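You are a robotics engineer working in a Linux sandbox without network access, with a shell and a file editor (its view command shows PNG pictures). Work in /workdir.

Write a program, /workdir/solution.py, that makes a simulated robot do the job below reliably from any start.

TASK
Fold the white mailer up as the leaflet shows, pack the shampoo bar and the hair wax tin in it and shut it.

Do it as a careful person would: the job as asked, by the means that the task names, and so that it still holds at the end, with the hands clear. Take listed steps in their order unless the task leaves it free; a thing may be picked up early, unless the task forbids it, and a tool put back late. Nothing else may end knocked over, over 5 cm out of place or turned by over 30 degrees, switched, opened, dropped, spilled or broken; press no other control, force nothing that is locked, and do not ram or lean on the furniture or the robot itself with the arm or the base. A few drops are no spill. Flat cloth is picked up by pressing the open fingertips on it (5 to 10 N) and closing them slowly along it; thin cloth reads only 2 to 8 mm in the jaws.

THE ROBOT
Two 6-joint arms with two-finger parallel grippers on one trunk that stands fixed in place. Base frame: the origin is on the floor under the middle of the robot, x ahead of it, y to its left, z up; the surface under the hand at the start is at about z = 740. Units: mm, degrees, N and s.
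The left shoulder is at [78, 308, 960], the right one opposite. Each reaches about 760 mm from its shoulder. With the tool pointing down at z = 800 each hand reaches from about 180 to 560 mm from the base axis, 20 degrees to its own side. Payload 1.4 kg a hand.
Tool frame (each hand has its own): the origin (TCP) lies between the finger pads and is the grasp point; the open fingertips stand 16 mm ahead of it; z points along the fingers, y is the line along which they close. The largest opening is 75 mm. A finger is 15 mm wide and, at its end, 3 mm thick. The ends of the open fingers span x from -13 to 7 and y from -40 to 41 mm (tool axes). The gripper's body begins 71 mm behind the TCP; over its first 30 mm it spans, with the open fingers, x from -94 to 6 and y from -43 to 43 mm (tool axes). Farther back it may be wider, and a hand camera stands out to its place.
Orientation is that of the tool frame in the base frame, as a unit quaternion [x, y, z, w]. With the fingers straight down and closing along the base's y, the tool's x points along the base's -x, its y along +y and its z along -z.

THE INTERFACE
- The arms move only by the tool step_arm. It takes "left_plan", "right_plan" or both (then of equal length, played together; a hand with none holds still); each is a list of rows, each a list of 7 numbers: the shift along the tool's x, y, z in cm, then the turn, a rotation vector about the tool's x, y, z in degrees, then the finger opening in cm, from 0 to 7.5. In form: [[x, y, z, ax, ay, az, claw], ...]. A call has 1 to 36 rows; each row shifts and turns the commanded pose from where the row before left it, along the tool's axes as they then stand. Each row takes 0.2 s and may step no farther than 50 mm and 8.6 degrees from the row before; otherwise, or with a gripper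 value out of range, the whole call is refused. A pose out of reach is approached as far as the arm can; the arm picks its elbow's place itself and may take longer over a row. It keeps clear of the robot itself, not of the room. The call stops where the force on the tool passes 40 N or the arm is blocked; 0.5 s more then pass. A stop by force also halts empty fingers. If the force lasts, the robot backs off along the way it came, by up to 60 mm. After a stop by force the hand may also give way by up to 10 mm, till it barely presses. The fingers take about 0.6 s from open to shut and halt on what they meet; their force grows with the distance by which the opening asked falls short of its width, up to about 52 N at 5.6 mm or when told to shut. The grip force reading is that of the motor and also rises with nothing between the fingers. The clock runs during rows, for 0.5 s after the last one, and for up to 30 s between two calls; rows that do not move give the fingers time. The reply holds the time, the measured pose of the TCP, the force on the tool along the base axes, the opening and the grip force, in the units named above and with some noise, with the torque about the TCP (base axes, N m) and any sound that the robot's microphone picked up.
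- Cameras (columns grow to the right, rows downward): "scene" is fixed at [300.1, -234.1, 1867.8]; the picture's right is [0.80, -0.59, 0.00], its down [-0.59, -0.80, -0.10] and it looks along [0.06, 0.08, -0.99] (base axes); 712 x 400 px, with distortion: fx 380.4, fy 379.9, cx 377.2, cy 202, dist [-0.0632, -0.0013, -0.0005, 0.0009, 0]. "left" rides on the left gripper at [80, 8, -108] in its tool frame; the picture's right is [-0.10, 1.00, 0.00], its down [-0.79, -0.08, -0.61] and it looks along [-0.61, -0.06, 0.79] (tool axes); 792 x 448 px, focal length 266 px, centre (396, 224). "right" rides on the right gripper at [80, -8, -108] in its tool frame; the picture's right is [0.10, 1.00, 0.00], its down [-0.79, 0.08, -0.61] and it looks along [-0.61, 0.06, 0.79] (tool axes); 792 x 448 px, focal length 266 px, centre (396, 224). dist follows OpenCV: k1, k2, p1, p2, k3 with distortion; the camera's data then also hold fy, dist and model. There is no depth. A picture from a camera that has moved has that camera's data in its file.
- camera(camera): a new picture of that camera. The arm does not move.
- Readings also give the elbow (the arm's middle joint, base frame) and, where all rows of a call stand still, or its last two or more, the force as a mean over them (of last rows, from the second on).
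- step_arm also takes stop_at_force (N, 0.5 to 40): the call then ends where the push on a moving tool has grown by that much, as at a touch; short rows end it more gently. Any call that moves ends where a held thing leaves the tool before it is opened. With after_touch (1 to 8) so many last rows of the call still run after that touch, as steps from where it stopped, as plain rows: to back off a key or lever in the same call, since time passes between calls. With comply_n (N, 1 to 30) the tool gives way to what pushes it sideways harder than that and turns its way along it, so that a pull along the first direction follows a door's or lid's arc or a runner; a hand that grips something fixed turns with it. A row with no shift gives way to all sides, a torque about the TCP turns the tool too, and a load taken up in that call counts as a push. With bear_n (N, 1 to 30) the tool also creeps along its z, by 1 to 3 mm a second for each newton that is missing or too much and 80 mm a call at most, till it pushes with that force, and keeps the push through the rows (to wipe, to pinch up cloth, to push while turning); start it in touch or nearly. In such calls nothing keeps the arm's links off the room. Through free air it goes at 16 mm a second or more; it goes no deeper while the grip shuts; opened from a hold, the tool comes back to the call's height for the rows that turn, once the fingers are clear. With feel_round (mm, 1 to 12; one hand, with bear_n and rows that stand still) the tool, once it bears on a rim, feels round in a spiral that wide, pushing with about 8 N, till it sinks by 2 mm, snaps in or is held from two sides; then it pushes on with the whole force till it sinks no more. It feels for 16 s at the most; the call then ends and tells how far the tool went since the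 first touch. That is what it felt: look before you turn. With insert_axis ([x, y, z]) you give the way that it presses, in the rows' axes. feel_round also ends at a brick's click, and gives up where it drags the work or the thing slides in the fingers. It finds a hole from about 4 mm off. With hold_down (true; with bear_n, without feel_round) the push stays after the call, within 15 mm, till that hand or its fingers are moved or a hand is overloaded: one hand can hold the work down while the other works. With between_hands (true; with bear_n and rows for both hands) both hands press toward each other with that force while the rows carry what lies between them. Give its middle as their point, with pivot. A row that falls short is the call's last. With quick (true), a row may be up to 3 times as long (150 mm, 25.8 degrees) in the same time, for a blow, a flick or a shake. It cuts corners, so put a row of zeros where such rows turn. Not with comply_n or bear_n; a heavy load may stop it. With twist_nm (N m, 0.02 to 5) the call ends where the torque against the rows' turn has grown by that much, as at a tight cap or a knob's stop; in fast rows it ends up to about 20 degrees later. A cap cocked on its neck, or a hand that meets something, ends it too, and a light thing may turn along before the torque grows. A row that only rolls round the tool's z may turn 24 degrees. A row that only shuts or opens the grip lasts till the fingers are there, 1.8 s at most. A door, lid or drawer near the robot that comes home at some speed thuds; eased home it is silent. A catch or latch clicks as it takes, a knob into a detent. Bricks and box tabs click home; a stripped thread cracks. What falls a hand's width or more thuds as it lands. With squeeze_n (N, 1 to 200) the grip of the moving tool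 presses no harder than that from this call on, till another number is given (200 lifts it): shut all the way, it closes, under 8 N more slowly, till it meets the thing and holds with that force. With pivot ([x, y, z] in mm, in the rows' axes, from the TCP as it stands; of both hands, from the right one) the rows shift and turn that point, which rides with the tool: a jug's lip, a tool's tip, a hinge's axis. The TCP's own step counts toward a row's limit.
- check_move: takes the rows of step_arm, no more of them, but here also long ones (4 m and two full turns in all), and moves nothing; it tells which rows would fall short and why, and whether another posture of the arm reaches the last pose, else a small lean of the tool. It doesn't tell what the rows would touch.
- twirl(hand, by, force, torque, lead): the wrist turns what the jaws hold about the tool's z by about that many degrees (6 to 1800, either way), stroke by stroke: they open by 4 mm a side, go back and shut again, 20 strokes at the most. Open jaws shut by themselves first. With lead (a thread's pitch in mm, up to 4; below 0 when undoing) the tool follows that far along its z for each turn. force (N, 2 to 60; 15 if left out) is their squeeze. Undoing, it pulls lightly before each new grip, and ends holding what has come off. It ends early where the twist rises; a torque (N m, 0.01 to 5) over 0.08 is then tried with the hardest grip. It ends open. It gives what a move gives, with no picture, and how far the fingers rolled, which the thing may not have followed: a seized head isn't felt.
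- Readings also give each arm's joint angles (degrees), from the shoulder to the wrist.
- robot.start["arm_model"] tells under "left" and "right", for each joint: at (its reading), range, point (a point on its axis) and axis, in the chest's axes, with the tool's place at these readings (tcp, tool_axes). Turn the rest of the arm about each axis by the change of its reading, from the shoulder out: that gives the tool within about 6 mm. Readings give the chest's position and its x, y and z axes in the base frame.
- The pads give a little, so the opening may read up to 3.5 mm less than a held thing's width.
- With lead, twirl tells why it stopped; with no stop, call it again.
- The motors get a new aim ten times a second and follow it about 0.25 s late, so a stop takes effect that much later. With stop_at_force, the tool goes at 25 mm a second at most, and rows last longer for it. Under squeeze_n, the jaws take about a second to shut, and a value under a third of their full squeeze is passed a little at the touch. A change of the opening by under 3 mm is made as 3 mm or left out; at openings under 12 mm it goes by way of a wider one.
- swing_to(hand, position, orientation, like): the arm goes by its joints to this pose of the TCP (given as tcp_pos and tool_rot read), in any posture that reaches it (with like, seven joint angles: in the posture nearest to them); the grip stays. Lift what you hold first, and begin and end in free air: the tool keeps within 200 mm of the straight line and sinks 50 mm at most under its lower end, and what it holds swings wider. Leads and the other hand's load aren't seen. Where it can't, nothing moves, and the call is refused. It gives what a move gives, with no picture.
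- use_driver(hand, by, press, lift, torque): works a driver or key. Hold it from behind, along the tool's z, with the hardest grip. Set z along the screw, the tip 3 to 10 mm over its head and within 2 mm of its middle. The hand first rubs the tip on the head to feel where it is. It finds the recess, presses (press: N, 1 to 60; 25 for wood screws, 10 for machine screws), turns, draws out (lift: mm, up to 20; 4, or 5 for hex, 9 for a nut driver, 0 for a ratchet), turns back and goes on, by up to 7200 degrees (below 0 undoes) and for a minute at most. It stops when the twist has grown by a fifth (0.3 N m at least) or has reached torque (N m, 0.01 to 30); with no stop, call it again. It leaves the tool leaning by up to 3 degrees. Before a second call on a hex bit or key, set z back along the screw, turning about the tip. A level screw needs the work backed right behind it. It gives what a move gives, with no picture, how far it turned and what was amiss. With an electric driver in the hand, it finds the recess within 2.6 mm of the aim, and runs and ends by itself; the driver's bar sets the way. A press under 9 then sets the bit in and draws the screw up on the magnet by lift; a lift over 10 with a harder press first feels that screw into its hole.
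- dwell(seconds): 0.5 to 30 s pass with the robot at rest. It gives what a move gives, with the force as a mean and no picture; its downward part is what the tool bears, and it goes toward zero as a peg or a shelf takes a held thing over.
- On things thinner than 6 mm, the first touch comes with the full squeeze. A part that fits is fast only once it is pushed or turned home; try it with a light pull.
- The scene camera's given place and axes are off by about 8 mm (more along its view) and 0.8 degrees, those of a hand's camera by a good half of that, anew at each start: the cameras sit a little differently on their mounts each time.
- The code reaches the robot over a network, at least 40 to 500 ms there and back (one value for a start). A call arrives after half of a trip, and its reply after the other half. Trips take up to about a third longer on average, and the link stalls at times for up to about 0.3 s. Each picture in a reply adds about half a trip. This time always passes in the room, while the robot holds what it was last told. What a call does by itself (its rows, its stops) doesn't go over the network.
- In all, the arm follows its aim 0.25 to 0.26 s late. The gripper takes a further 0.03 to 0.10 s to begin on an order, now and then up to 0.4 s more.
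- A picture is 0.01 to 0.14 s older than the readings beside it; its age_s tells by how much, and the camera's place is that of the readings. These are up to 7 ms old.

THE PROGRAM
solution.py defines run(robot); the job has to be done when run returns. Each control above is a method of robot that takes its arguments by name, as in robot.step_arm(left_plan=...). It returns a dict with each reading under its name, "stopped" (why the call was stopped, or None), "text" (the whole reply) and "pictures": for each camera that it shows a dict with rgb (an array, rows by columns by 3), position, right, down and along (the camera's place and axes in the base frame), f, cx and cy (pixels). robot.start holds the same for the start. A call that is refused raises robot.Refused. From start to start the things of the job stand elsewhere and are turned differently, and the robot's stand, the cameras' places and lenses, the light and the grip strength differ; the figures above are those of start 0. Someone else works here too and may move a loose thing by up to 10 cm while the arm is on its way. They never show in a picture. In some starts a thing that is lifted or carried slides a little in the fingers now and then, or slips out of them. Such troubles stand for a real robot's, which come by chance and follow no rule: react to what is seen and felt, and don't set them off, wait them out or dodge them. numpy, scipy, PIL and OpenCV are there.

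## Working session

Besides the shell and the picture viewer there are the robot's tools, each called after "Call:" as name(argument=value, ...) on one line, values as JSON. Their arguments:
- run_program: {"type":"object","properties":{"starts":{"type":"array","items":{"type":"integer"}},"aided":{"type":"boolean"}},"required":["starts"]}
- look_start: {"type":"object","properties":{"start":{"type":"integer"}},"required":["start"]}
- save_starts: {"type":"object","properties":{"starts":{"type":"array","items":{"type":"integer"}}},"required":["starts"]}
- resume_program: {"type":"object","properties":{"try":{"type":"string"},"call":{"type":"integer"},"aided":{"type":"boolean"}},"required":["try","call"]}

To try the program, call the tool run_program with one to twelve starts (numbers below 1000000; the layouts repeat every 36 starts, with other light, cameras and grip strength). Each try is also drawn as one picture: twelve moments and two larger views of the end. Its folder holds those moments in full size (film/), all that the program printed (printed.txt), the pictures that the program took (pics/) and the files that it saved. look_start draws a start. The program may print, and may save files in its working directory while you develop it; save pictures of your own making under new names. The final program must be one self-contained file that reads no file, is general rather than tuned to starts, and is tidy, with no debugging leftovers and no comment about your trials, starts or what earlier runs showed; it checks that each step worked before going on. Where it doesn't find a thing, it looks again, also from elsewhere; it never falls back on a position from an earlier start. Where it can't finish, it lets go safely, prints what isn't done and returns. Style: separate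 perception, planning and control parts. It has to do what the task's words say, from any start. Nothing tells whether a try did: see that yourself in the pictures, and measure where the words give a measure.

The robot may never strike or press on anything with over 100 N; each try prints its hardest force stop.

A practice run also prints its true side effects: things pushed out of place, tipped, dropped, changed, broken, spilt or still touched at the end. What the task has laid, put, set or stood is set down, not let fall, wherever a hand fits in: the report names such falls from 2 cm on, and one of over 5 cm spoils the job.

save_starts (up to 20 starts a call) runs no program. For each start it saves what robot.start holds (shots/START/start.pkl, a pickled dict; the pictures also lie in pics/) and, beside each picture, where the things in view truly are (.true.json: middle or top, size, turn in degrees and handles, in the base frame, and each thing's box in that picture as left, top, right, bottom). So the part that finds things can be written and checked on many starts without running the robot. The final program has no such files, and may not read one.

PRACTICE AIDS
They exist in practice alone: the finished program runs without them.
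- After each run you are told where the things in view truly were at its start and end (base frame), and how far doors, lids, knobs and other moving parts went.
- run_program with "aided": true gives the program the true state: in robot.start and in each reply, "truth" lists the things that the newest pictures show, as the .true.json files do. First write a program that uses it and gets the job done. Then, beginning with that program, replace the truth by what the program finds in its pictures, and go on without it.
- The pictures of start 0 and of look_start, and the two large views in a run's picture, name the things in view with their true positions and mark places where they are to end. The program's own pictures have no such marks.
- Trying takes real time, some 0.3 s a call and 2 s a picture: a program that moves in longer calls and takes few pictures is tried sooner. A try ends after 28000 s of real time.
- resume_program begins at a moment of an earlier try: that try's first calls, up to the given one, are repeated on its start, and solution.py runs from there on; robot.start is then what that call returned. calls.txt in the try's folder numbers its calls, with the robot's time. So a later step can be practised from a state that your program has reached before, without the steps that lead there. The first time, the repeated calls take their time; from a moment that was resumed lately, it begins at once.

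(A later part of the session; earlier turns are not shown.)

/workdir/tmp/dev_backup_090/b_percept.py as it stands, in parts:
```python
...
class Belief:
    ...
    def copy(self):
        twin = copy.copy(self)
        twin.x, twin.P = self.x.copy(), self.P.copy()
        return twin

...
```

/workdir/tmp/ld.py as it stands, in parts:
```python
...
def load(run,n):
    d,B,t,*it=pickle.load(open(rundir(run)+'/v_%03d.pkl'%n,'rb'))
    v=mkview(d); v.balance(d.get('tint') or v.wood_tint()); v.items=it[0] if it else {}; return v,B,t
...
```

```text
start 165: the program ran to its end; ended at 949 s after 550 calls; force stops 0; side effects: none; picture: runs/090_start165/film.png
truly, at the start (base frame, mm): white mailer middle [450.0, -155.0, 741.0], turned 41.0 degrees; shampoo bar middle [531.0, 314.0, 750.0], turned -39.0 degrees; white mailer inside top [448.0, -152.0, 743.0], turned 41.0 degrees; hair wax tin middle [394.0, -381.0, 749.0], turned -144.0 degrees; white mailer left inner wall middle [314.0, -274.0, 741.0], turned to -0.0 degrees (shut 90.0, open 0.0); white mailer left wall top middle [339.0, -252.0, 741.0], turned to -0.0 degrees (shut 90.0, open 0.0); white mailer left front ear middle [426.0, -283.0, 741.0], turned to -0.0 degrees (shut 90.0, open 0.0); white mailer left outer wall middle [364.0, -230.0, 741.0], turned to -0.0 degrees (shut 90.0, open 0.0)
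truly, at the end (base frame, mm): white mailer right wall top middle [414.0, -86.0, 802.0], turned to 94.0 degrees (shut 90.0, open 0.0); white mailer left wall top middle [413.0, 74.0, 802.0], turned to 93.9 degrees (shut 90.0, open 0.0); white mailer right outer wall middle [414.0, -90.0, 772.0], turned to 89.6 degrees (shut 90.0, open 0.0); white mailer left outer wall middle [413.0, 78.0, 772.0], turned to 89.6 degrees (shut 90.0, open 0.0); white mailer right inner wall middle [414.0, -82.0, 772.0], turned to 85.3 degrees (shut 90.0, open 0.0); white mailer right lid wing middle [415.0, -78.0, 778.0], turned to 89.0 degrees (shut 90.0, open 0.0); white mailer left inner wall middle [413.0, 70.0, 772.0], turned to 85.4 degrees (shut 90.0, open 0.0); white mailer left lid wing middle [414.0, 66.0, 778.0], turned to 89.0 degrees (shut 90.0, open 0.0); white mailer lid middle [414.0, -6.0, 800.0], turned to 91.5 degrees (shut 90.0, open 0.0); white mailer front wall middle [362.0, -6.0, 772.0], turned to 89.3 degrees (shut 90.0, open 0.0); white mailer back wall middle [464.0, -6.0, 772.0], turned to 91.1 degrees (shut 90.0, open 0.0)
truly, parts that move: white mailer left inner wall turns from 90 (shut) to 0 (open) degrees: -0 at the start, -0 to 109.3 on the way, 85.4 at the end; white mailer left wall top turns from 90 (shut) to 0 (open) degrees: -0 at the start, -0 to 97.2 on the way, 93.9 at the end; white mailer left front ear turns from 90 (shut) to 0 (open) degrees: -0 at the start, -18.8 to 162.3 on the way, 89.4 at the end; white mailer left outer wall turns from 90 (shut) to 0 (open) degrees: -0 at the start, -0 to 90.5 on the way, 89.6 at the end; white mailer left back ear turns from 90 (shut) to 0 (open) degrees: 0 at the start, -23.3 to 163.3 on the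 way, 89.4 at the end; white mailer front wall turns from 90 (shut) to 0 (open) degrees: 0 at the start, 0 to 143.2 on the way, 89.3 at the end; white mailer left lid wing turns from 90 (shut) to 0 (open) degrees: 0 at the start, 0 to 147 on the way, 89 at the end; white mailer back wall turns from 90 (shut) to 0 (open) degrees: -0 at the start, -0 to 144.8 on the way, 91.1 at the end
The mailer is folded, packed and shut.

start 166: the program ran to its end; ended at 1127 s after 607 calls; force stops 0; side effects: none; picture: runs/090_start166/film.png
truly, at the start (base frame, mm): white mailer middle [434.0, -45.0, 741.0], turned -121.0 degrees; shampoo bar middle [490.0, 274.0, 750.0], turned -46.0 degrees; white mailer inside top [438.0, -47.0, 743.0], turned -121.0 degrees; hair wax tin middle [410.0, -412.0, 749.0], turned -7.0 degrees; white mailer right inner wall middle [341.0, -200.0, 741.0], turned to -0.0 degrees (shut 90.0, open 0.0); white mailer right wall top middle [358.0, -172.0, 741.0], turned to -0.0 degrees (shut 90.0, open 0.0); white mailer right outer wall middle [375.0, -143.0, 741.0], turned to -0.0 degrees (shut 90.0, open 0.0); white mailer left front ear middle [418.0, 84.0, 741.0], turned to -0.0 degrees (shut 90.0, open 0.0); white mailer front wall middle [364.0, -3.0, 741.0], turned to 0.0 degrees (shut 90.0, open 0.0); white mailer right front ear middle [312.0, -91.0, 741.0], turned to -0.0 degrees (shut 90.0, open 0.0); white mailer right back ear middle [450.0, -174.0, 741.0], turned to 0.0 degrees (shut 90.0, open 0.0); white mailer left outer wall middle [493.0, 53.0, 741.0], turned to -0.0 degrees (shut 90.0, open 0.0); white mailer left wall top middle [511.0, 82.0, 741.0], turned to -0.0 degrees (shut 90.0, open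 0.0); white mailer right lid wing middle [525.0, -210.0, 741.0], turned to 0.0 degrees (shut 90.0, open 0.0); white mailer left inner wall middle [528.0, 110.0, 741.0], turned to -0.0 degrees (shut 90.0, open 0.0); white mailer back wall middle [505.0, -87.0, 741.0], turned to -0.0 degrees (shut 90.0, open 0.0)
truly, at the end (base frame, mm): white mailer left wall top middle [423.0, 76.0, 802.0], turned to 93.8 degrees (shut 90.0, open 0.0); white mailer right wall top middle [420.0, -84.0, 802.0], turned to 94.0 degrees (shut 90.0, open 0.0); white mailer left outer wall middle [423.0, 80.0, 772.0], turned to 89.6 degrees (shut 90.0, open 0.0); white mailer right outer wall middle [420.0, -87.0, 772.0], turned to 89.6 degrees (shut 90.0, open 0.0); white mailer left inner wall middle [423.0, 73.0, 772.0], turned to 85.5 degrees (shut 90.0, open 0.0); white mailer left lid wing middle [424.0, 68.0, 778.0], turned to 89.0 degrees (shut 90.0, open 0.0); white mailer right inner wall middle [420.0, -80.0, 772.0], turned to 85.3 degrees (shut 90.0, open 0.0); white mailer right lid wing middle [421.0, -76.0, 778.0], turned to 89.0 degrees (shut 90.0, open 0.0); white mailer lid middle [422.0, -4.0, 800.0], turned to 91.5 degrees (shut 90.0, open 0.0); white mailer front wall middle [369.0, -3.0, 772.0], turned to 89.3 degrees (shut 90.0, open 0.0); white mailer back wall middle [472.0, -5.0, 772.0], turned to 91.1 degrees (shut 90.0, open 0.0)
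truly, parts that move: white mailer right inner wall turns from 90 (shut) to 0 (open) degrees: -0 at the start, -0 to 110.5 on the way, 85.3 at the end; white mailer right wall top turns from 90 (shut) to 0 (open) degrees: -0 at the start, -0 to 98.7 on the way, 94 at the end; white mailer right outer wall turns from 90 (shut) to 0 (open) degrees: -0 at the start, -0 to 90.5 on the way, 89.6 at the end; white mailer left front ear turns from 90 (shut) to 0 (open) degrees: -0 at the start, -23 to 164.4 on the way, 89.4 at the end; white mailer front wall turns from 90 (shut) to 0 (open) degrees: 0 at the start, 0 to 144.7 on the way, 89.3 at the end; white mailer right front ear turns from 90 (shut) to 0 (open) degrees: -0 at the start, -23 to 164.6 on the way, 89.8 at the end; white mailer right back ear turns from 90 (shut) to 0 (open) degrees: 0 at the start, -22.7 to 172 on the way, 89.6 at the end; white mailer left outer wall turns from 90 (shut) to 0 (open) degrees: -0 at the start, -0 to 90.5 on the way, 89.6 at the end
Trouble when trying to raise the front wall: the front wall does not stand.
The mailer is folded, packed and shut.

start 167: the program ran to its end; ended at 990 s after 583 calls; force stops 0; side effects: none; picture: runs/090_start167/film.png
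truly, at the start (base frame, mm): white mailer middle [356.0, 61.0, 741.0], turned -75.0 degrees; shampoo bar middle [451.0, 364.0, 750.0], turned 131.0 degrees; white mailer inside top [360.0, 62.0, 743.0], turned -75.0 degrees; hair wax tin middle [496.0, -317.0, 749.0], turned 152.0 degrees; white mailer right front ear middle [304.0, -58.0, 741.0], turned to -0.0 degrees (shut 90.0, open 0.0); white mailer right wall top middle [393.0, -82.0, 741.0], turned to -0.0 degrees (shut 90.0, open 0.0); white mailer right inner wall middle [402.0, -114.0, 741.0], turned to -0.0 degrees (shut 90.0, open 0.0); white mailer right outer wall middle [385.0, -49.0, 741.0], turned to -0.0 degrees (shut 90.0, open 0.0); white mailer front wall middle [277.0, 41.0, 741.0], turned to 0.0 degrees (shut 90.0, open 0.0); white mailer right back ear middle [460.0, -18.0, 741.0], turned to 0.0 degrees (shut 90.0, open 0.0); white mailer left front ear middle [253.0, 140.0, 741.0], turned to -0.0 degrees (shut 90.0, open 0.0); white mailer left outer wall middle [328.0, 171.0, 741.0], turned to -0.0 degrees (shut 90.0, open 0.0); white mailer left wall top middle [319.0, 204.0, 741.0], turned to -0.0 degrees (shut 90.0, open 0.0); white mailer left inner wall middle [311.0, 236.0, 741.0], turned to -0.0 degrees (shut 90.0, open 0.0); white mailer left back ear middle [408.0, 181.0, 741.0], turned to 0.0 degrees (shut 90.0, open 0.0); white mailer back wall middle [436.0, 82.0, 741.0], turned to -0.0 degrees (shut 90.0, open 0.0)
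truly, at the end (base frame, mm): white mailer right wall top middle [404.0, -83.0, 802.0], turned to 94.0 degrees (shut 90.0, open 0.0); white mailer left wall top middle [403.0, 77.0, 802.0], turned to 93.9 degrees (shut 90.0, open 0.0); white mailer right outer wall middle [404.0, -86.0, 772.0], turned to 89.6 degrees (shut 90.0, open 0.0); white mailer right inner wall middle [404.0, -79.0, 772.0], turned to 85.4 degrees (shut 90.0, open 0.0); white mailer right lid wing middle [405.0, -75.0, 778.0], turned to 91.1 degrees (shut 90.0, open 0.0); white mailer left outer wall middle [403.0, 81.0, 772.0], turned to 89.6 degrees (shut 90.0, open 0.0); white mailer left inner wall middle [403.0, 73.0, 772.0], turned to 85.4 degrees (shut 90.0, open 0.0); white mailer left lid wing middle [404.0, 69.0, 778.0], turned to 89.0 degrees (shut 90.0, open 0.0); white mailer lid middle [404.0, -3.0, 800.0], turned to 91.5 degrees (shut 90.0, open 0.0); white mailer front wall middle [351.0, -3.0, 772.0], turned to 89.3 degrees (shut 90.0, open 0.0); white mailer back wall middle [454.0, -3.0, 772.0], turned to 91.1 degrees (shut 90.0, open 0.0)
truly, parts that move: white mailer right front ear turns from 90 (shut) to 0 (open) degrees: -0 at the start, -8.4 to 167 on the way, 89.7 at the end; white mailer right wall top turns from 90 (shut) to 0 (open) degrees: -0 at the start, -0 to 98.9 on the way, 94 at the end; white mailer right inner wall turns from 90 (shut) to 0 (open) degrees: -0 at the start, -0 to 112.5 on the way, 85.4 at the end; white mailer right outer wall turns from 90 (shut) to 0 (open) degrees: -0 at the start, -0 to 90.5 on the way, 89.6 at the end; white mailer front wall turns from 90 (shut) to 0 (open) degrees: 0 at the start, 0 to 138.9 on the way, 89.3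 at the end; white mailer right back ear turns from 90 (shut) to 0 (open) degrees: 0 at the start, -21.6 to 171.9 on the way, 89.9 at the end; white mailer left front ear turns from 90 (shut) to 0 (open) degrees: -0 at the start, -8.4 to 164.1 on the way, 89.4 at the end; white mailer left outer wall turns from 90 (shut) to 0 (open) degrees: -0 at the start, -0 to 90.5 on the way, 89.6 at the end
The mailer is folded, packed and shut.

start 168: the program ran to its end; ended at 1197 s after 545 calls; force stops 0; side effects: none; picture: runs/090_start168/film.png
truly, at the start (base frame, mm): white mailer middle [377.0, -125.0, 741.0], turned -122.0 degrees; shampoo bar middle [313.0, 245.0, 750.0], turned -110.0 degrees; white mailer inside top [381.0, -127.0, 743.0], turned -122.0 degrees; hair wax tin middle [385.0, -490.0, 749.0], turned 175.0 degrees; white mailer right inner wall middle [282.0, -279.0, 741.0], turned to -0.0 degrees (shut 90.0, open 0.0); white mailer right wall top middle [300.0, -251.0, 741.0], turned to -0.0 degrees (shut 90.0, open 0.0); white mailer right outer wall middle [317.0, -222.0, 741.0], turned to -0.0 degrees (shut 90.0, open 0.0); white mailer right back ear middle [392.0, -254.0, 741.0], turned to 0.0 degrees (shut 90.0, open 0.0); white mailer right lid wing middle [466.0, -290.0, 741.0], turned to 0.0 degrees (shut 90.0, open 0.0); white mailer right front ear middle [255.0, -170.0, 741.0], turned to -0.0 degrees (shut 90.0, open 0.0); white mailer back wall middle [447.0, -168.0, 741.0], turned to -0.0 degrees (shut 90.0, open 0.0); white mailer lid middle [516.0, -210.0, 741.0], turned to -0.0 degrees (shut 90.0, open 0.0); white mailer front wall middle [308.0, -82.0, 741.0], turned to 0.0 degrees (shut 90.0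, open 0.0); white mailer tuck flap middle [581.0, -250.0, 741.0], turned to -0.0 degrees (shut 90.0, open 0.0); white mailer left back ear middle [500.0, -80.0, 741.0], turned to 0.0 degrees (shut 90.0, open 0.0); white mailer left outer wall middle [437.0, -28.0, 741.0], turned to -0.0 degrees (shut 90.0, open 0.0)
truly, at the end (base frame, mm): white mailer left wall top middle [406.0, 76.0, 802.0], turned to 93.8 degrees (shut 90.0, open 0.0); white mailer left outer wall middle [406.0, 80.0, 772.0], turned to 89.6 degrees (shut 90.0, open 0.0); white mailer right wall top middle [408.0, -84.0, 802.0], turned to 94.0 degrees (shut 90.0, open 0.0); white mailer left inner wall middle [406.0, 72.0, 772.0], turned to 85.6 degrees (shut 90.0, open 0.0); white mailer left lid wing middle [407.0, 68.0, 778.0], turned to 89.0 degrees (shut 90.0, open 0.0); white mailer right outer wall middle [408.0, -87.0, 772.0], turned to 89.6 degrees (shut 90.0, open 0.0); white mailer right inner wall middle [408.0, -80.0, 772.0], turned to 85.3 degrees (shut 90.0, open 0.0); white mailer right lid wing middle [410.0, -76.0, 778.0], turned to 89.0 degrees (shut 90.0, open 0.0); white mailer lid middle [407.0, -4.0, 800.0], turned to 91.5 degrees (shut 90.0, open 0.0); white mailer front wall middle [355.0, -5.0, 772.0], turned to 89.3 degrees (shut 90.0, open 0.0); white mailer back wall middle [458.0, -3.0, 772.0], turned to 91.1 degrees (shut 90.0, open 0.0)
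truly, parts that move: white mailer right inner wall turns from 90 (shut) to 0 (open) degrees: -0 at the start, -0 to 109.2 on the way, 85.3 at the end; white mailer right wall top turns from 90 (shut) to 0 (open) degrees: -0 at the start, -0.1 to 99 on the way, 94 at the end; white mailer right outer wall turns from 90 (shut) to 0 (open) degrees: -0 at the start, -0 to 90.4 on the way, 89.6 at the end; white mailer right back ear turns from 90 (shut) to 0 (open) degrees: 0 at the start, -22 to 172 on the way, 90.6 at the end; white mailer right lid wing turns from 90 (shut) to 0 (open) degrees: 0 at the start, -0.1 to 148.2 on the way, 89 at the end; white mailer right front ear turns from 90 (shut) to 0 (open) degrees: -0 at the start, -14.9 to 164.8 on the way, 89.9 at the end; white mailer back wall turns from 90 (shut) to 0 (open) degrees: -0 at the start, -0 to 144.3 on the way, 91.1 at the end; white mailer lid turns from 90 (shut) to 0 (open) degrees: -0 at the start, -19.9 to 91.5 on the way, 91.5 at the end
The mailer is folded, packed and shut.

start 169: the program ran to its end; ended at 1091 s after 597 calls; force stops 0; side effects: none; picture: runs/090_start169/film.png
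truly, at the start (base frame, mm): white mailer middle [420.0, -5.0, 741.0], turned 30.0 degrees; shampoo bar middle [601.0, 261.0, 750.0], turned -72.0 degrees; white mailer inside top [418.0, -1.0, 743.0], turned 30.0 degrees; hair wax tin middle [477.0, -329.0, 749.0], turned 31.0 degrees; white mailer tuck flap middle [300.0, 202.0, 741.0], turned to -0.0 degrees (shut 90.0, open 0.0); white mailer right lid wing middle [420.0, 183.0, 741.0], turned to 0.0 degrees (shut 90.0, open 0.0); white mailer lid middle [338.0, 136.0, 741.0], turned to -0.0 degrees (shut 90.0, open 0.0); white mailer left lid wing middle [257.0, 89.0, 741.0], turned to 0.0 degrees (shut 90.0, open 0.0)
truly, at the end (base frame, mm): white mailer right wall top middle [404.0, -85.0, 802.0], turned to 94.0 degrees (shut 90.0, open 0.0); white mailer left wall top middle [406.0, 75.0, 802.0], turned to 94.0 degrees (shut 90.0, open 0.0); white mailer right outer wall middle [404.0, -88.0, 772.0], turned to 89.6 degrees (shut 90.0, open 0.0); white mailer right inner wall middle [404.0, -81.0, 772.0], turned to 85.3 degrees (shut 90.0, open 0.0); white mailer right lid wing middle [405.0, -76.0, 778.0], turned to 91.6 degrees (shut 90.0, open 0.0); white mailer left outer wall middle [406.0, 79.0, 772.0], turned to 89.6 degrees (shut 90.0, open 0.0); white mailer left inner wall middle [406.0, 72.0, 772.0], turned to 85.4 degrees (shut 90.0, open 0.0); white mailer left lid wing middle [408.0, 68.0, 778.0], turned to 89.0 degrees (shut 90.0, open 0.0); white mailer lid middle [406.0, -5.0, 800.0], turned to 91.5 degrees (shut 90.0, open 0.0); white mailer front wall middle [353.0, -4.0, 772.0], turned to 89.3 degrees (shut 90.0, open 0.0); white mailer back wall middle [456.0, -6.0, 772.0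], turned to 91.1 degrees (shut 90.0, open 0.0)
truly, parts that move: white mailer tuck flap turns from 90 (shut) to 0 (open) degrees: -0 at the start, -2 to 108.6 on the way, 88.1 at the end; white mailer right lid wing turns from 90 (shut) to 0 (open) degrees: 0 at the start, -1.9 to 154.4 on the way, 91.6 at the end; white mailer lid turns from 90 (shut) to 0 (open) degrees: -0 at the start, -22.5 to 91.5 on the way, 91.5 at the end; white mailer left lid wing turns from 90 (shut) to 0 (open) degrees: 0 at the start, 0 to 146.9 on the way, 89 at the end; white mailer left front ear turns from 90 (shut) to 0 (open) degrees: -0 at the start, -5.6 to 165 on the way, 89.4 at the end; white mailer left inner wall turns from 90 (shut) to 0 (open) degrees: -0 at the start, -0 to 113.7 on the way, 85.4 at the end; white mailer right back ear turns from 90 (shut) to 0 (open) degrees: 0 at the start, -22.8 to 169 on the way, 90.1 at the end; white mailer left wall top turns from 90 (shut) to 0 (open) degrees: -0 at the start, -0 to 97.6 on the way, 94 at the end
Trouble when trying to raise the front wall: the mailer does not look as it should.
The mailer is folded, packed and shut.

start 170: the program ran to its end; ended at 967 s after 538 calls; force stops 0; side effects: none; picture: runs/090_start170/film.png
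truly, at the start (base frame, mm): white mailer middle [343.0, -45.0, 741.0], turned -167.0 degrees; shampoo bar middle [443.0, 338.0, 750.0], turned 104.0 degrees; white mailer inside top [344.0, -49.0, 743.0], turned -167.0 degrees; hair wax tin middle [366.0, -389.0, 749.0], turned 51.0 degrees; white mailer lid middle [378.0, -203.0, 741.0], turned to -0.0 degrees (shut 90.0, open 0.0); white mailer back wall middle [361.0, -125.0, 741.0], turned to -0.0 degrees (shut 90.0, open 0.0); white mailer front wall middle [325.0, 35.0, 741.0], turned to 0.0 degrees (shut 90.0, open 0.0); white mailer right lid wing middle [286.0, -224.0, 741.0], turned to 0.0 degrees (shut 90.0, open 0.0); white mailer right back ear middle [260.0, -146.0, 741.0], turned to 0.0 degrees (shut 90.0, open 0.0); white mailer left lid wing middle [470.0, -183.0, 741.0], turned to 0.0 degrees (shut 90.0, open 0.0); white mailer left front ear middle [425.0, 56.0, 741.0], turned to -0.0 degrees (shut 90.0, open 0.0); white mailer tuck flap middle [395.0, -278.0, 741.0], turned to -0.0 degrees (shut 90.0, open 0.0); white mailer left back ear middle [460.0, -101.0, 741.0], turned to 0.0 degrees (shut 90.0, open 0.0); white mailer right front ear middle [225.0, 12.0, 741.0], turned to -0.0 degrees (shut 90.0, open 0.0); white mailer right outer wall middle [232.0, -69.0, 741.0], turned to -0.0 degrees (shut 90.0, open 0.0); white mailer left outer wall middle [454.0, -20.0, 741.0], turned to -0.0 degrees (shut 90.0, open 0.0)
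truly, at the end (base frame, mm): white mailer left wall top middle [419.0, 77.0, 802.0], turned to 93.8 degrees (shut 90.0, open 0.0); white mailer right wall top middle [418.0, -84.0, 802.0], turned to 93.9 degrees (shut 90.0, open 0.0); white mailer left outer wall middle [419.0, 80.0, 772.0], turned to 89.6 degrees (shut 90.0, open 0.0); white mailer right outer wall middle [418.0, -87.0, 772.0], turned to 89.6 degrees (shut 90.0, open 0.0); white mailer left inner wall middle [419.0, 73.0, 772.0], turned to 85.5 degrees (shut 90.0, open 0.0); white mailer left lid wing middle [420.0, 69.0, 778.0], turned to 89.0 degrees (shut 90.0, open 0.0); white mailer right inner wall middle [418.0, -80.0, 772.0], turned to 85.5 degrees (shut 90.0, open 0.0); white mailer right lid wing middle [420.0, -75.0, 778.0], turned to 90.9 degrees (shut 90.0, open 0.0); white mailer lid middle [419.0, -3.0, 800.0], turned to 91.5 degrees (shut 90.0, open 0.0); white mailer front wall middle [367.0, -3.0, 772.0], turned to 89.3 degrees (shut 90.0, open 0.0); white mailer tuck flap middle [370.0, -3.0, 771.0], turned to 88.1 degrees (shut 90.0, open 0.0); white mailer back wall middle [469.0, -4.0, 772.0], turned to 91.1 degrees (shut 90.0, open 0.0)
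truly, parts that move: white mailer lid turns from 90 (shut) to 0 (open) degrees: -0 at the start, -24.7 to 91.5 on the way, 91.5 at the end; white mailer back wall turns from 90 (shut) to 0 (open) degrees: -0 at the start, -0 to 143.3 on the way, 91.1 at the end; white mailer front wall turns from 90 (shut) to 0 (open) degrees: 0 at the start, 0 to 140.5 on the way, 89.3 at the end; white mailer right lid wing turns from 90 (shut) to 0 (open) degrees: 0 at the start, -0.9 to 153.6 on the way, 90.9 at the end; white mailer right back ear turns from 90 (shut) to 0 (open) degrees: 0 at the start, -19.1 to 172 on the way, 90 at the end; white mailer left lid wing turns from 90 (shut) to 0 (open) degrees: 0 at the start, -1.6 to 144.1 on the way, 89 at the end; white mailer left front ear turns from 90 (shut) to 0 (open) degrees: -0 at the start, -11.6 to 160.5 on the way, 89.4 at the end; white mailer tuck flap turns from 90 (shut) to 0 (open) degrees: -0 at the start, -1.2 to 106.6 on the way, 88.1 at the end
The mailer is folded, packed and shut.

start 171: the program ran to its end; ended at 1100 s after 561 calls; force stops 0; side effects: none; picture: runs/090_start171/film.png
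truly, at the start (base frame, mm): white mailer middle [559.0, -45.0, 741.0], turned 83.0 degrees; shampoo bar middle [530.0, 269.0, 750.0], turned -105.0 degrees; white mailer inside top [555.0, -45.0, 743.0], turned 83.0 degrees; hair wax tin middle [461.0, -325.0, 749.0], turned 76.0 degrees; white mailer right lid wing middle [409.0, 67.0, 741.0], turned to 0.0 degrees (shut 90.0, open 0.0); white mailer tuck flap middle [322.0, -18.0, 741.0], turned to -0.0 degrees (shut 90.0, open 0.0); white mailer lid middle [398.0, -27.0, 741.0], turned to -0.0 degrees (shut 90.0, open 0.0); white mailer left lid wing middle [387.0, -121.0, 741.0], turned to 0.0 degrees (shut 90.0, open 0.0); white mailer right back ear middle [491.0, 66.0, 741.0], turned to 0.0 degrees (shut 90.0, open 0.0); white mailer left back ear middle [468.0, -138.0, 741.0], turned to 0.0 degrees (shut 90.0, open 0.0); white mailer back wall middle [478.0, -36.0, 741.0], turned to -0.0 degrees (shut 90.0, open 0.0); white mailer left inner wall middle [539.0, -225.0, 741.0], turned to -0.0 degrees (shut 90.0, open 0.0); white mailer left wall top middle [543.0, -192.0, 741.0], turned to -0.0 degrees (shut 90.0, open 0.0); white mailer left outer wall middle [546.0, -159.0, 741.0], turned to -0.0 degrees (shut 90.0, open 0.0); white mailer right outer wall middle [572.0, 68.0, 741.0], turned to -0.0 degrees (shut 90.0, open 0.0); white mailer right wall top middle [576.0, 102.0, 741.0], turned to -0.0 degrees (shut 90.0, open 0.0)
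truly, at the end (base frame, mm): white mailer right wall top middle [414.0, -84.0, 802.0], turned to 93.9 degrees (shut 90.0, open 0.0); white mailer left wall top middle [411.0, 77.0, 802.0], turned to 93.9 degrees (shut 90.0, open 0.0); white mailer left outer wall middle [411.0, 80.0, 772.0], turned to 89.6 degrees (shut 90.0, open 0.0); white mailer right outer wall middle [414.0, -87.0, 772.0], turned to 89.6 degrees (shut 90.0, open 0.0); white mailer left inner wall middle [411.0, 73.0, 772.0], turned to 85.4 degrees (shut 90.0, open 0.0); white mailer right inner wall middle [414.0, -80.0, 772.0], turned to 85.4 degrees (shut 90.0, open 0.0); white mailer left lid wing middle [413.0, 69.0, 778.0], turned to 89.4 degrees (shut 90.0, open 0.0); white mailer right lid wing middle [415.0, -76.0, 778.0], turned to 89.4 degrees (shut 90.0, open 0.0); white mailer lid middle [413.0, -4.0, 800.0], turned to 91.5 degrees (shut 90.0, open 0.0); white mailer front wall middle [360.0, -4.0, 772.0], turned to 89.3 degrees (shut 90.0, open 0.0); white mailer tuck flap middle [363.0, -4.0, 771.0], turned to 88.1 degrees (shut 90.0, open 0.0); white mailer back wall middle [463.0, -3.0, 772.0], turned to 91.1 degrees (shut 90.0, open 0.0)
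truly, parts that move: white mailer right lid wing turns from 90 (shut) to 0 (open) degrees: 0 at the start, -1.9 to 151 on the way, 89.4 at the end; white mailer tuck flap turns from 90 (shut) to 0 (open) degrees: -0 at the start, -1.8 to 109.7 on the way, 88.1 at the end; white mailer lid turns from 90 (shut) to 0 (open) degrees: -0 at the start, -21 to 91.5 on the way, 91.5 at the end; white mailer left lid wing turns from 90 (shut) to 0 (open) degrees: 0 at the start, 0 to 151 on the way, 89.4 at the end; white mailer right back ear turns from 90 (shut) to 0 (open) degrees: 0 at the start, -25.5 to 168.6 on the way, 90.4 at the end; white mailer left back ear turns from 90 (shut) to 0 (open) degrees: 0 at the start, -25.5 to 162.6 on the way, 89.6 at the end; white mailer back wall turns from 90 (shut) to 0 (open) degrees: -0 at the start, -0 to 145.6 on the way, 91.1 at the end; white mailer left inner wall turns from 90 (shut) to 0 (open) degrees: -0 at the start, -0 to 110.2 on the way, 85.4 at the end
The mailer is folded, packed and shut.

start 172: the program ran to its end; ended at 1042 s after 558 calls; force stops 0; side effects: none; picture: runs/090_start172/film.png
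truly, at the start (base frame, mm): white mailer middle [467.0, -164.0, 741.0], turned -137.0 degrees; shampoo bar middle [556.0, 131.0, 750.0], turned -52.0 degrees; white mailer inside top [470.0, -167.0, 743.0], turned -137.0 degrees; hair wax tin middle [411.0, -398.0, 749.0], turned -79.0 degrees; white mailer right inner wall middle [335.0, -288.0, 741.0], turned to -0.0 degrees (shut 90.0, open 0.0); white mailer right wall top middle [359.0, -265.0, 741.0], turned to -0.0 degrees (shut 90.0, open 0.0); white mailer right outer wall middle [384.0, -242.0, 741.0], turned to -0.0 degrees (shut 90.0, open 0.0); white mailer right front ear middle [337.0, -176.0, 741.0], turned to -0.0 degrees (shut 90.0, open 0.0); white mailer right back ear middle [447.0, -293.0, 741.0], turned to 0.0 degrees (shut 90.0, open 0.0); white mailer front wall middle [411.0, -105.0, 741.0], turned to 0.0 degrees (shut 90.0, open 0.0); white mailer right lid wing middle [509.0, -347.0, 741.0], turned to 0.0 degrees (shut 90.0, open 0.0); white mailer back wall middle [523.0, -224.0, 741.0], turned to -0.0 degrees (shut 90.0, open 0.0); white mailer lid middle [578.0, -283.0, 741.0], turned to -0.0 degrees (shut 90.0, open 0.0); white mailer left front ear middle [487.0, -35.0, 741.0], turned to -0.0 degrees (shut 90.0, open 0.0); white mailer left outer wall middle [550.0, -86.0, 741.0], turned to -0.0 degrees (shut 90.0, open 0.0); white mailer left back ear middle [597.0, -153.0, 741.0], turned to 0.0 degrees (shut 90.0, open 0.0)
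truly, at the end (base frame, mm): white mailer middle [414.0, 7.0, 741.0], turned -90.0 degrees; white mailer left wall top middle [414.0, 87.0, 802.0], turned to 93.9 degrees (shut 90.0, open 0.0); white mailer left outer wall middle [414.0, 91.0, 772.0], turned to 89.6 degrees (shut 90.0, open 0.0); white mailer right wall top middle [415.0, -73.0, 802.0], turned to 94.0 degrees (shut 90.0, open 0.0); white mailer left inner wall middle [414.0, 83.0, 772.0], turned to 85.4 degrees (shut 90.0, open 0.0); white mailer left lid wing middle [415.0, 79.0, 778.0], turned to 89.4 degrees (shut 90.0, open 0.0); white mailer right outer wall middle [415.0, -77.0, 772.0], turned to 89.6 degrees (shut 90.0, open 0.0); white mailer right inner wall middle [415.0, -69.0, 772.0], turned to 85.3 degrees (shut 90.0, open 0.0); white mailer right lid wing middle [416.0, -65.0, 778.0], turned to 89.0 degrees (shut 90.0, open 0.0); white mailer lid middle [415.0, 7.0, 800.0], turned to 91.5 degrees (shut 90.0, open 0.0); white mailer front wall middle [362.0, 7.0, 772.0], turned to 89.3 degrees (shut 90.0, open 0.0); white mailer tuck flap middle [366.0, 7.0, 771.0], turned to 88.1 degrees (shut 90.0, open 0.0); white mailer back wall middle [465.0, 7.0, 772.0], turned to 91.1 degrees (shut 90.0, open 0.0)
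truly, parts that move: white mailer right inner wall turns from 90 (shut) to 0 (open) degrees: -0 at the start, -0 to 109.6 on the way, 85.3 at the end; white mailer right wall top turns from 90 (shut) to 0 (open) degrees: -0 at the start, -0 to 98.8 on the way, 94 at the end; white mailer right outer wall turns from 90 (shut) to 0 (open) degrees: -0 at the start, -0 to 90.5 on the way, 89.6 at the end; white mailer right front ear turns from 90 (shut) to 0 (open) degrees: -0 at the start, -7.1 to 164.3 on the way, 89.5 at the end; white mailer right back ear turns from 90 (shut) to 0 (open) degrees: 0 at the start, -24.4 to 171.6 on the way, 89.6 at the end; white mailer front wall turns from 90 (shut) to 0 (open) degrees: 0 at the start, -0.2 to 138.3 on the way, 89.3 at the end; white mailer right lid wing turns from 90 (shut) to 0 (open) degrees: 0 at the start, -0.3 to 149.2 on the way, 89 at the end; white mailer back wall turns from 90 (shut) to 0 (open) degrees: -0 at the start, -0 to 145.2 on the way, 91.1 at the end
The mailer is folded, packed and shut.

start 173: the program ran to its end; ended at 1104 s after 547 calls; force stops 0; side effects: none; picture: runs/090_start173/film.png
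truly, at the start (base frame, mm): white mailer middle [451.0, -109.0, 741.0], turned 39.0 degrees; shampoo bar middle [628.0, 161.0, 750.0], turned -59.0 degrees; white mailer inside top [448.0, -106.0, 743.0], turned 39.0 degrees; hair wax tin middle [495.0, -358.0, 749.0], turned -105.0 degrees; white mailer left inner wall middle [311.0, -223.0, 741.0], turned to -0.0 degrees (shut 90.0, open 0.0); white mailer left wall top middle [336.0, -202.0, 741.0], turned to -0.0 degrees (shut 90.0, open 0.0); white mailer left front ear middle [422.0, -236.0, 741.0], turned to -0.0 degrees (shut 90.0, open 0.0); white mailer tuck flap middle [299.0, 76.0, 741.0], turned to -0.0 degrees (shut 90.0, open 0.0); white mailer left outer wall middle [362.0, -181.0, 741.0], turned to -0.0 degrees (shut 90.0, open 0.0); white mailer right lid wing middle [421.0, 77.0, 741.0], turned to 0.0 degrees (shut 90.0, open 0.0)
truly, at the end (base frame, mm): white mailer left wall top middle [414.0, 84.0, 802.0], turned to 93.7 degrees (shut 90.0, open 0.0); white mailer right wall top middle [418.0, -76.0, 802.0], turned to 94.1 degrees (shut 90.0, open 0.0); white mailer left outer wall middle [414.0, 88.0, 772.0], turned to 89.6 degrees (shut 90.0, open 0.0); white mailer right outer wall middle [418.0, -79.0, 772.0], turned to 89.6 degrees (shut 90.0, open 0.0); white mailer left inner wall middle [414.0, 81.0, 772.0], turned to 85.6 degrees (shut 90.0, open 0.0); white mailer left lid wing middle [415.0, 77.0, 778.0], turned to 89.0 degrees (shut 90.0, open 0.0); white mailer right inner wall middle [418.0, -72.0, 772.0], turned to 85.3 degrees (shut 90.0, open 0.0); white mailer right lid wing middle [419.0, -68.0, 778.0], turned to 89.0 degrees (shut 90.0, open 0.0); white mailer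 lid middle [416.0, 4.0, 800.0], turned to 91.5 degrees (shut 90.0, open 0.0); white mailer front wall middle [364.0, 3.0, 772.0], turned to 89.3 degrees (shut 90.0, open 0.0); white mailer tuck flap middle [367.0, 3.0, 771.0], turned to 88.1 degrees (shut 90.0, open 0.0); white mailer back wall middle [467.0, 6.0, 772.0], turned to 91.0 degrees (shut 90.0, open 0.0)
truly, parts that move: white mailer left inner wall turns from 90 (shut) to 0 (open) degrees: -0 at the start, -0 to 111.7 on the way, 85.6 at the end; white mailer left wall top turns from 90 (shut) to 0 (open) degrees: -0 at the start, -0 to 98.5 on the way, 93.7 at the end; white mailer left front ear turns from 90 (shut) to 0 (open) degrees: -0 at the start, -14.9 to 163.2 on the way, 89.4 at the end; white mailer tuck flap turns from 90 (shut) to 0 (open) degrees: -0 at the start, -1.3 to 103.9 on the way, 88.1 at the end; white mailer left outer wall turns from 90 (shut) to 0 (open) degrees: -0 at the start, -0 to 90.5 on the way, 89.6 at the end; white mailer right lid wing turns from 90 (shut) to 0 (open) degrees: 0 at the start, -1.6 to 148.9 on the way, 89 at the end; white mailer left back ear turns from 90 (shut) to 0 (open) degrees: 0 at the start, -20.7 to 158.7 on the way, 89.4 at the end; white mailer front wall turns from 90 (shut) to 0 (open) degrees: 0 at the start, 0 to 142 on the way, 89.3 at the end
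The mailer is folded, packed and shut.
```

```bash
cd /workdir && ls runs/090_start166 runs/090_start166/film | head -30; cat > tmp/packed.py <<'EOF'
import sys,glob,cv2,numpy as np,json,re
rows=[]
for d in sorted(glob.glob('runs/%s_start*'%sys.argv[1])):
    fs=sorted(glob.glob(d+'/pics/*_scene.png'),key=lambda f:int(f.split('/')[-1].split('_')[0]))
    tiles=[]
    for f in (fs[-3],fs[-1]):
        c=json.load(open(f[:-4]+'.json')); im=cv2.imread(f)
        p=np.array([415,0,790])-np.array(c['position']); z=p@c['along']
        u,v=int(c['cx']+c['f']*(p@c['right'])/z),int(c['cy']+c['f']*(p@c['down'])/z)
        im=cv2.copyMakeBorder(im,60,60,60,60,0)
        tiles.append(cv2.resize(im[v+5:v+115,u+5:u+115],(220,220),interpolation=cv2.INTER_CUBIC))
    t=np.hstack(tiles); cv2.putText(t,d.split('start')[-1],(4,18),0,0.6,(255,0,255),2); rows.append(t)
while len(rows)%3: rows.append(0*rows[0])
cv2.imwrite('tmp/a.png',np.vstack([np.hstack(rows[i:i+3]) for i in range(0,len(rows),3)]))
EOF
python3 tmp/packed.py 090
```

```text
runs/090_start166:
calls.txt
film
film.png
pics
printed.txt
solution.py

runs/090_start166/film:
00_0s.png
01_96s.png
02_176s.png
03_366s.png
04_487s.png
05_632s.png
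06_759s.png
07_883s.png
08_927s.png
09_993s.png
10_1046s.png
11_1127s.png
```

```bash
cd /workdir && md5sum solution.py tmp/final_090.py && wc solution.py && ls runs | tail -3
```

```text
10789a2e0ca74321db63ea8e33ab6736  solution.py
10789a2e0ca74321db63ea8e33ab6736  tmp/final_090.py
  2164  13046 106268 solution.py
090_start171
090_start172
090_start173
```

View /workdir/tmp/a.png

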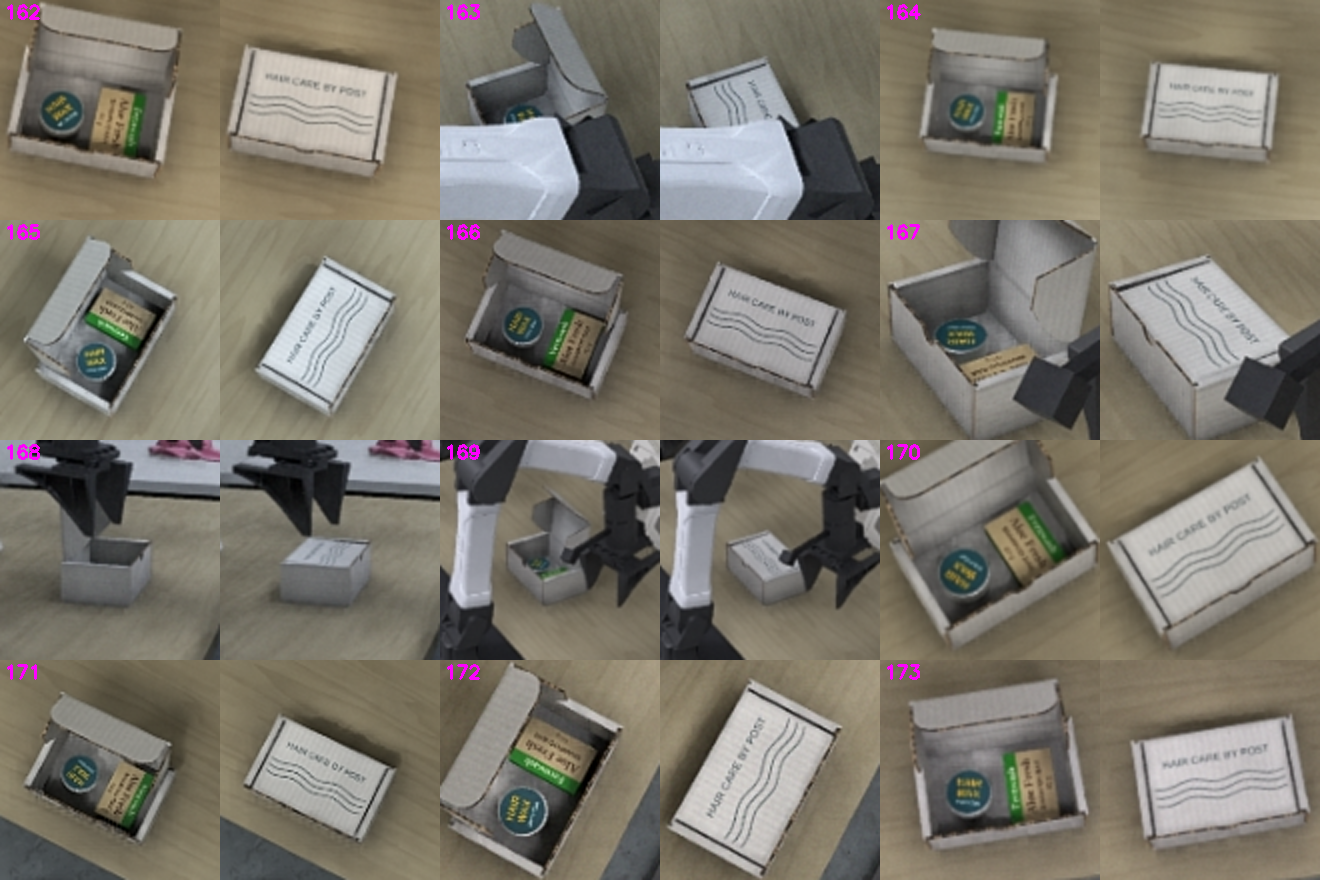

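```bash
cd /workdir && cat tmp/packed.py; cat tmp/pv.py; for s in 163 168 169; do ls runs/090_start$s/pics | grep png | tail -32 | tr '\n' ' '; echo; cat runs/090_start$s/printed.txt | tail -20; done
```

```text
import sys,glob,cv2,numpy as np,json,re
rows=[]
for d in sorted(glob.glob('runs/%s_start*'%sys.argv[1])):
    fs=sorted(glob.glob(d+'/pics/*_scene.png'),key=lambda f:int(f.split('/')[-1].split('_')[0]))
    tiles=[]
    for f in (fs[-3],fs[-1]):
        c=json.load(open(f[:-4]+'.json')); im=cv2.imread(f)
        p=np.array([415,0,790])-np.array(c['position']); z=p@c['along']
        u,v=int(c['cx']+c['f']*(p@c['right'])/z),int(c['cy']+c['f']*(p@c['down'])/z)
        im=cv2.copyMakeBorder(im,60,60,60,60,0)
        tiles.append(cv2.resize(im[v+5:v+115,u+5:u+115],(220,220),interpolation=cv2.INTER_CUBIC))
    t=np.hstack(tiles); cv2.putText(t,d.split('start')[-1],(4,18),0,0.6,(255,0,255),2); rows.append(t)
while len(rows)%3: rows.append(0*rows[0])
cv2.imwrite('tmp/a.png',np.vstack([np.hstack(rows[i:i+3]) for i in range(0,len(rows),3)]))
import sys,cv2,numpy as np,glob
run=sys.argv[1]; ims=[]
for n in sys.argv[2:]:
    f=glob.glob(f'/workdir/runs/{run}/pics/{int(n):03d}_*.png')[0]
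    im=cv2.imread(f)
    if 'scene' not in f: im=im[::-1,::-1].copy()
    im=cv2.resize(im,(792,448)); cv2.putText(im,f.split('/')[-1],(5,20),0,0.7,(0,0,255),2); ims.append(im)
while len(ims)%2: ims.append(np.zeros_like(ims[0]))
cv2.imwrite('/workdir/tmp/a.png',np.vstack([np.hstack(ims[i:i+2]) for i in range(0,len(ims),2)]))
475_right.png 477_left.png 482_right.png 483_scene.png 485_right.png 494_right.png 495_scene.png 497_right.png 507_right.png 508_scene.png 515_right.png 516_scene.png 520_scene.png 521_left.png 522_right.png 524_right.png 530_left.png 531_scene.png 533_left.png 543_left.png 544_scene.png 552_left.png 553_scene.png 557_scene.png 558_left.png 559_right.png 561_right.png 567_left.png 568_scene.png 610_scene.png 611_left.png 612_right.png 
The mailer is folded, packed and shut.
444_right.png 446_left.png 452_right.png 453_scene.png 455_right.png 465_right.png 466_scene.png 468_right.png 477_right.png 478_scene.png 486_right.png 487_scene.png 491_scene.png 492_left.png 493_right.png 495_right.png 500_left.png 501_scene.png 503_left.png 512_left.png 513_scene.png 522_left.png 523_scene.png 527_scene.png 528_left.png 529_right.png 531_right.png 535_left.png 536_scene.png 583_scene.png 584_left.png 585_right.png 
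The mailer is folded, packed and shut.
496_right.png 498_left.png 504_right.png 505_scene.png 507_right.png 518_right.png 519_scene.png 521_right.png 531_right.png 532_scene.png 540_right.png 541_scene.png 545_scene.png 546_left.png 547_right.png 549_right.png 557_left.png 558_scene.png 560_left.png 570_left.png 571_scene.png 579_left.png 580_scene.png 584_scene.png 585_left.png 586_right.png 588_right.png 592_left.png 593_scene.png 634_scene.png 635_left.png 636_right.png 
Trouble when trying to raise the front wall: the mailer does not look as it should.
The mailer is folded, packed and shut.
```

```bash
cd /workdir && cat > tmp/pv3.py <<'EOF'
import cv2,numpy as np,glob
sel=[(163,558),(163,559),(168,528),(168,529),(169,585),(169,586)]
ims=[]
for s,n in sel:
    f=glob.glob(f'/workdir/runs/090_start{s}/pics/{n:03d}_*.png')[0]
    im=cv2.imread(f)[::-1,::-1].copy()
    im=cv2.resize(im,(660,373)); cv2.putText(im,f'{s} '+f.split('/')[-1],(5,20),0,0.7,(0,0,255),2); ims.append(im)
cv2.imwrite('/workdir/tmp/a.png',np.vstack([np.hstack(ims[i:i+2]) for i in range(0,len(ims),2)]))
EOF
python3 tmp/pv3.py
```

```text
(no output)
```

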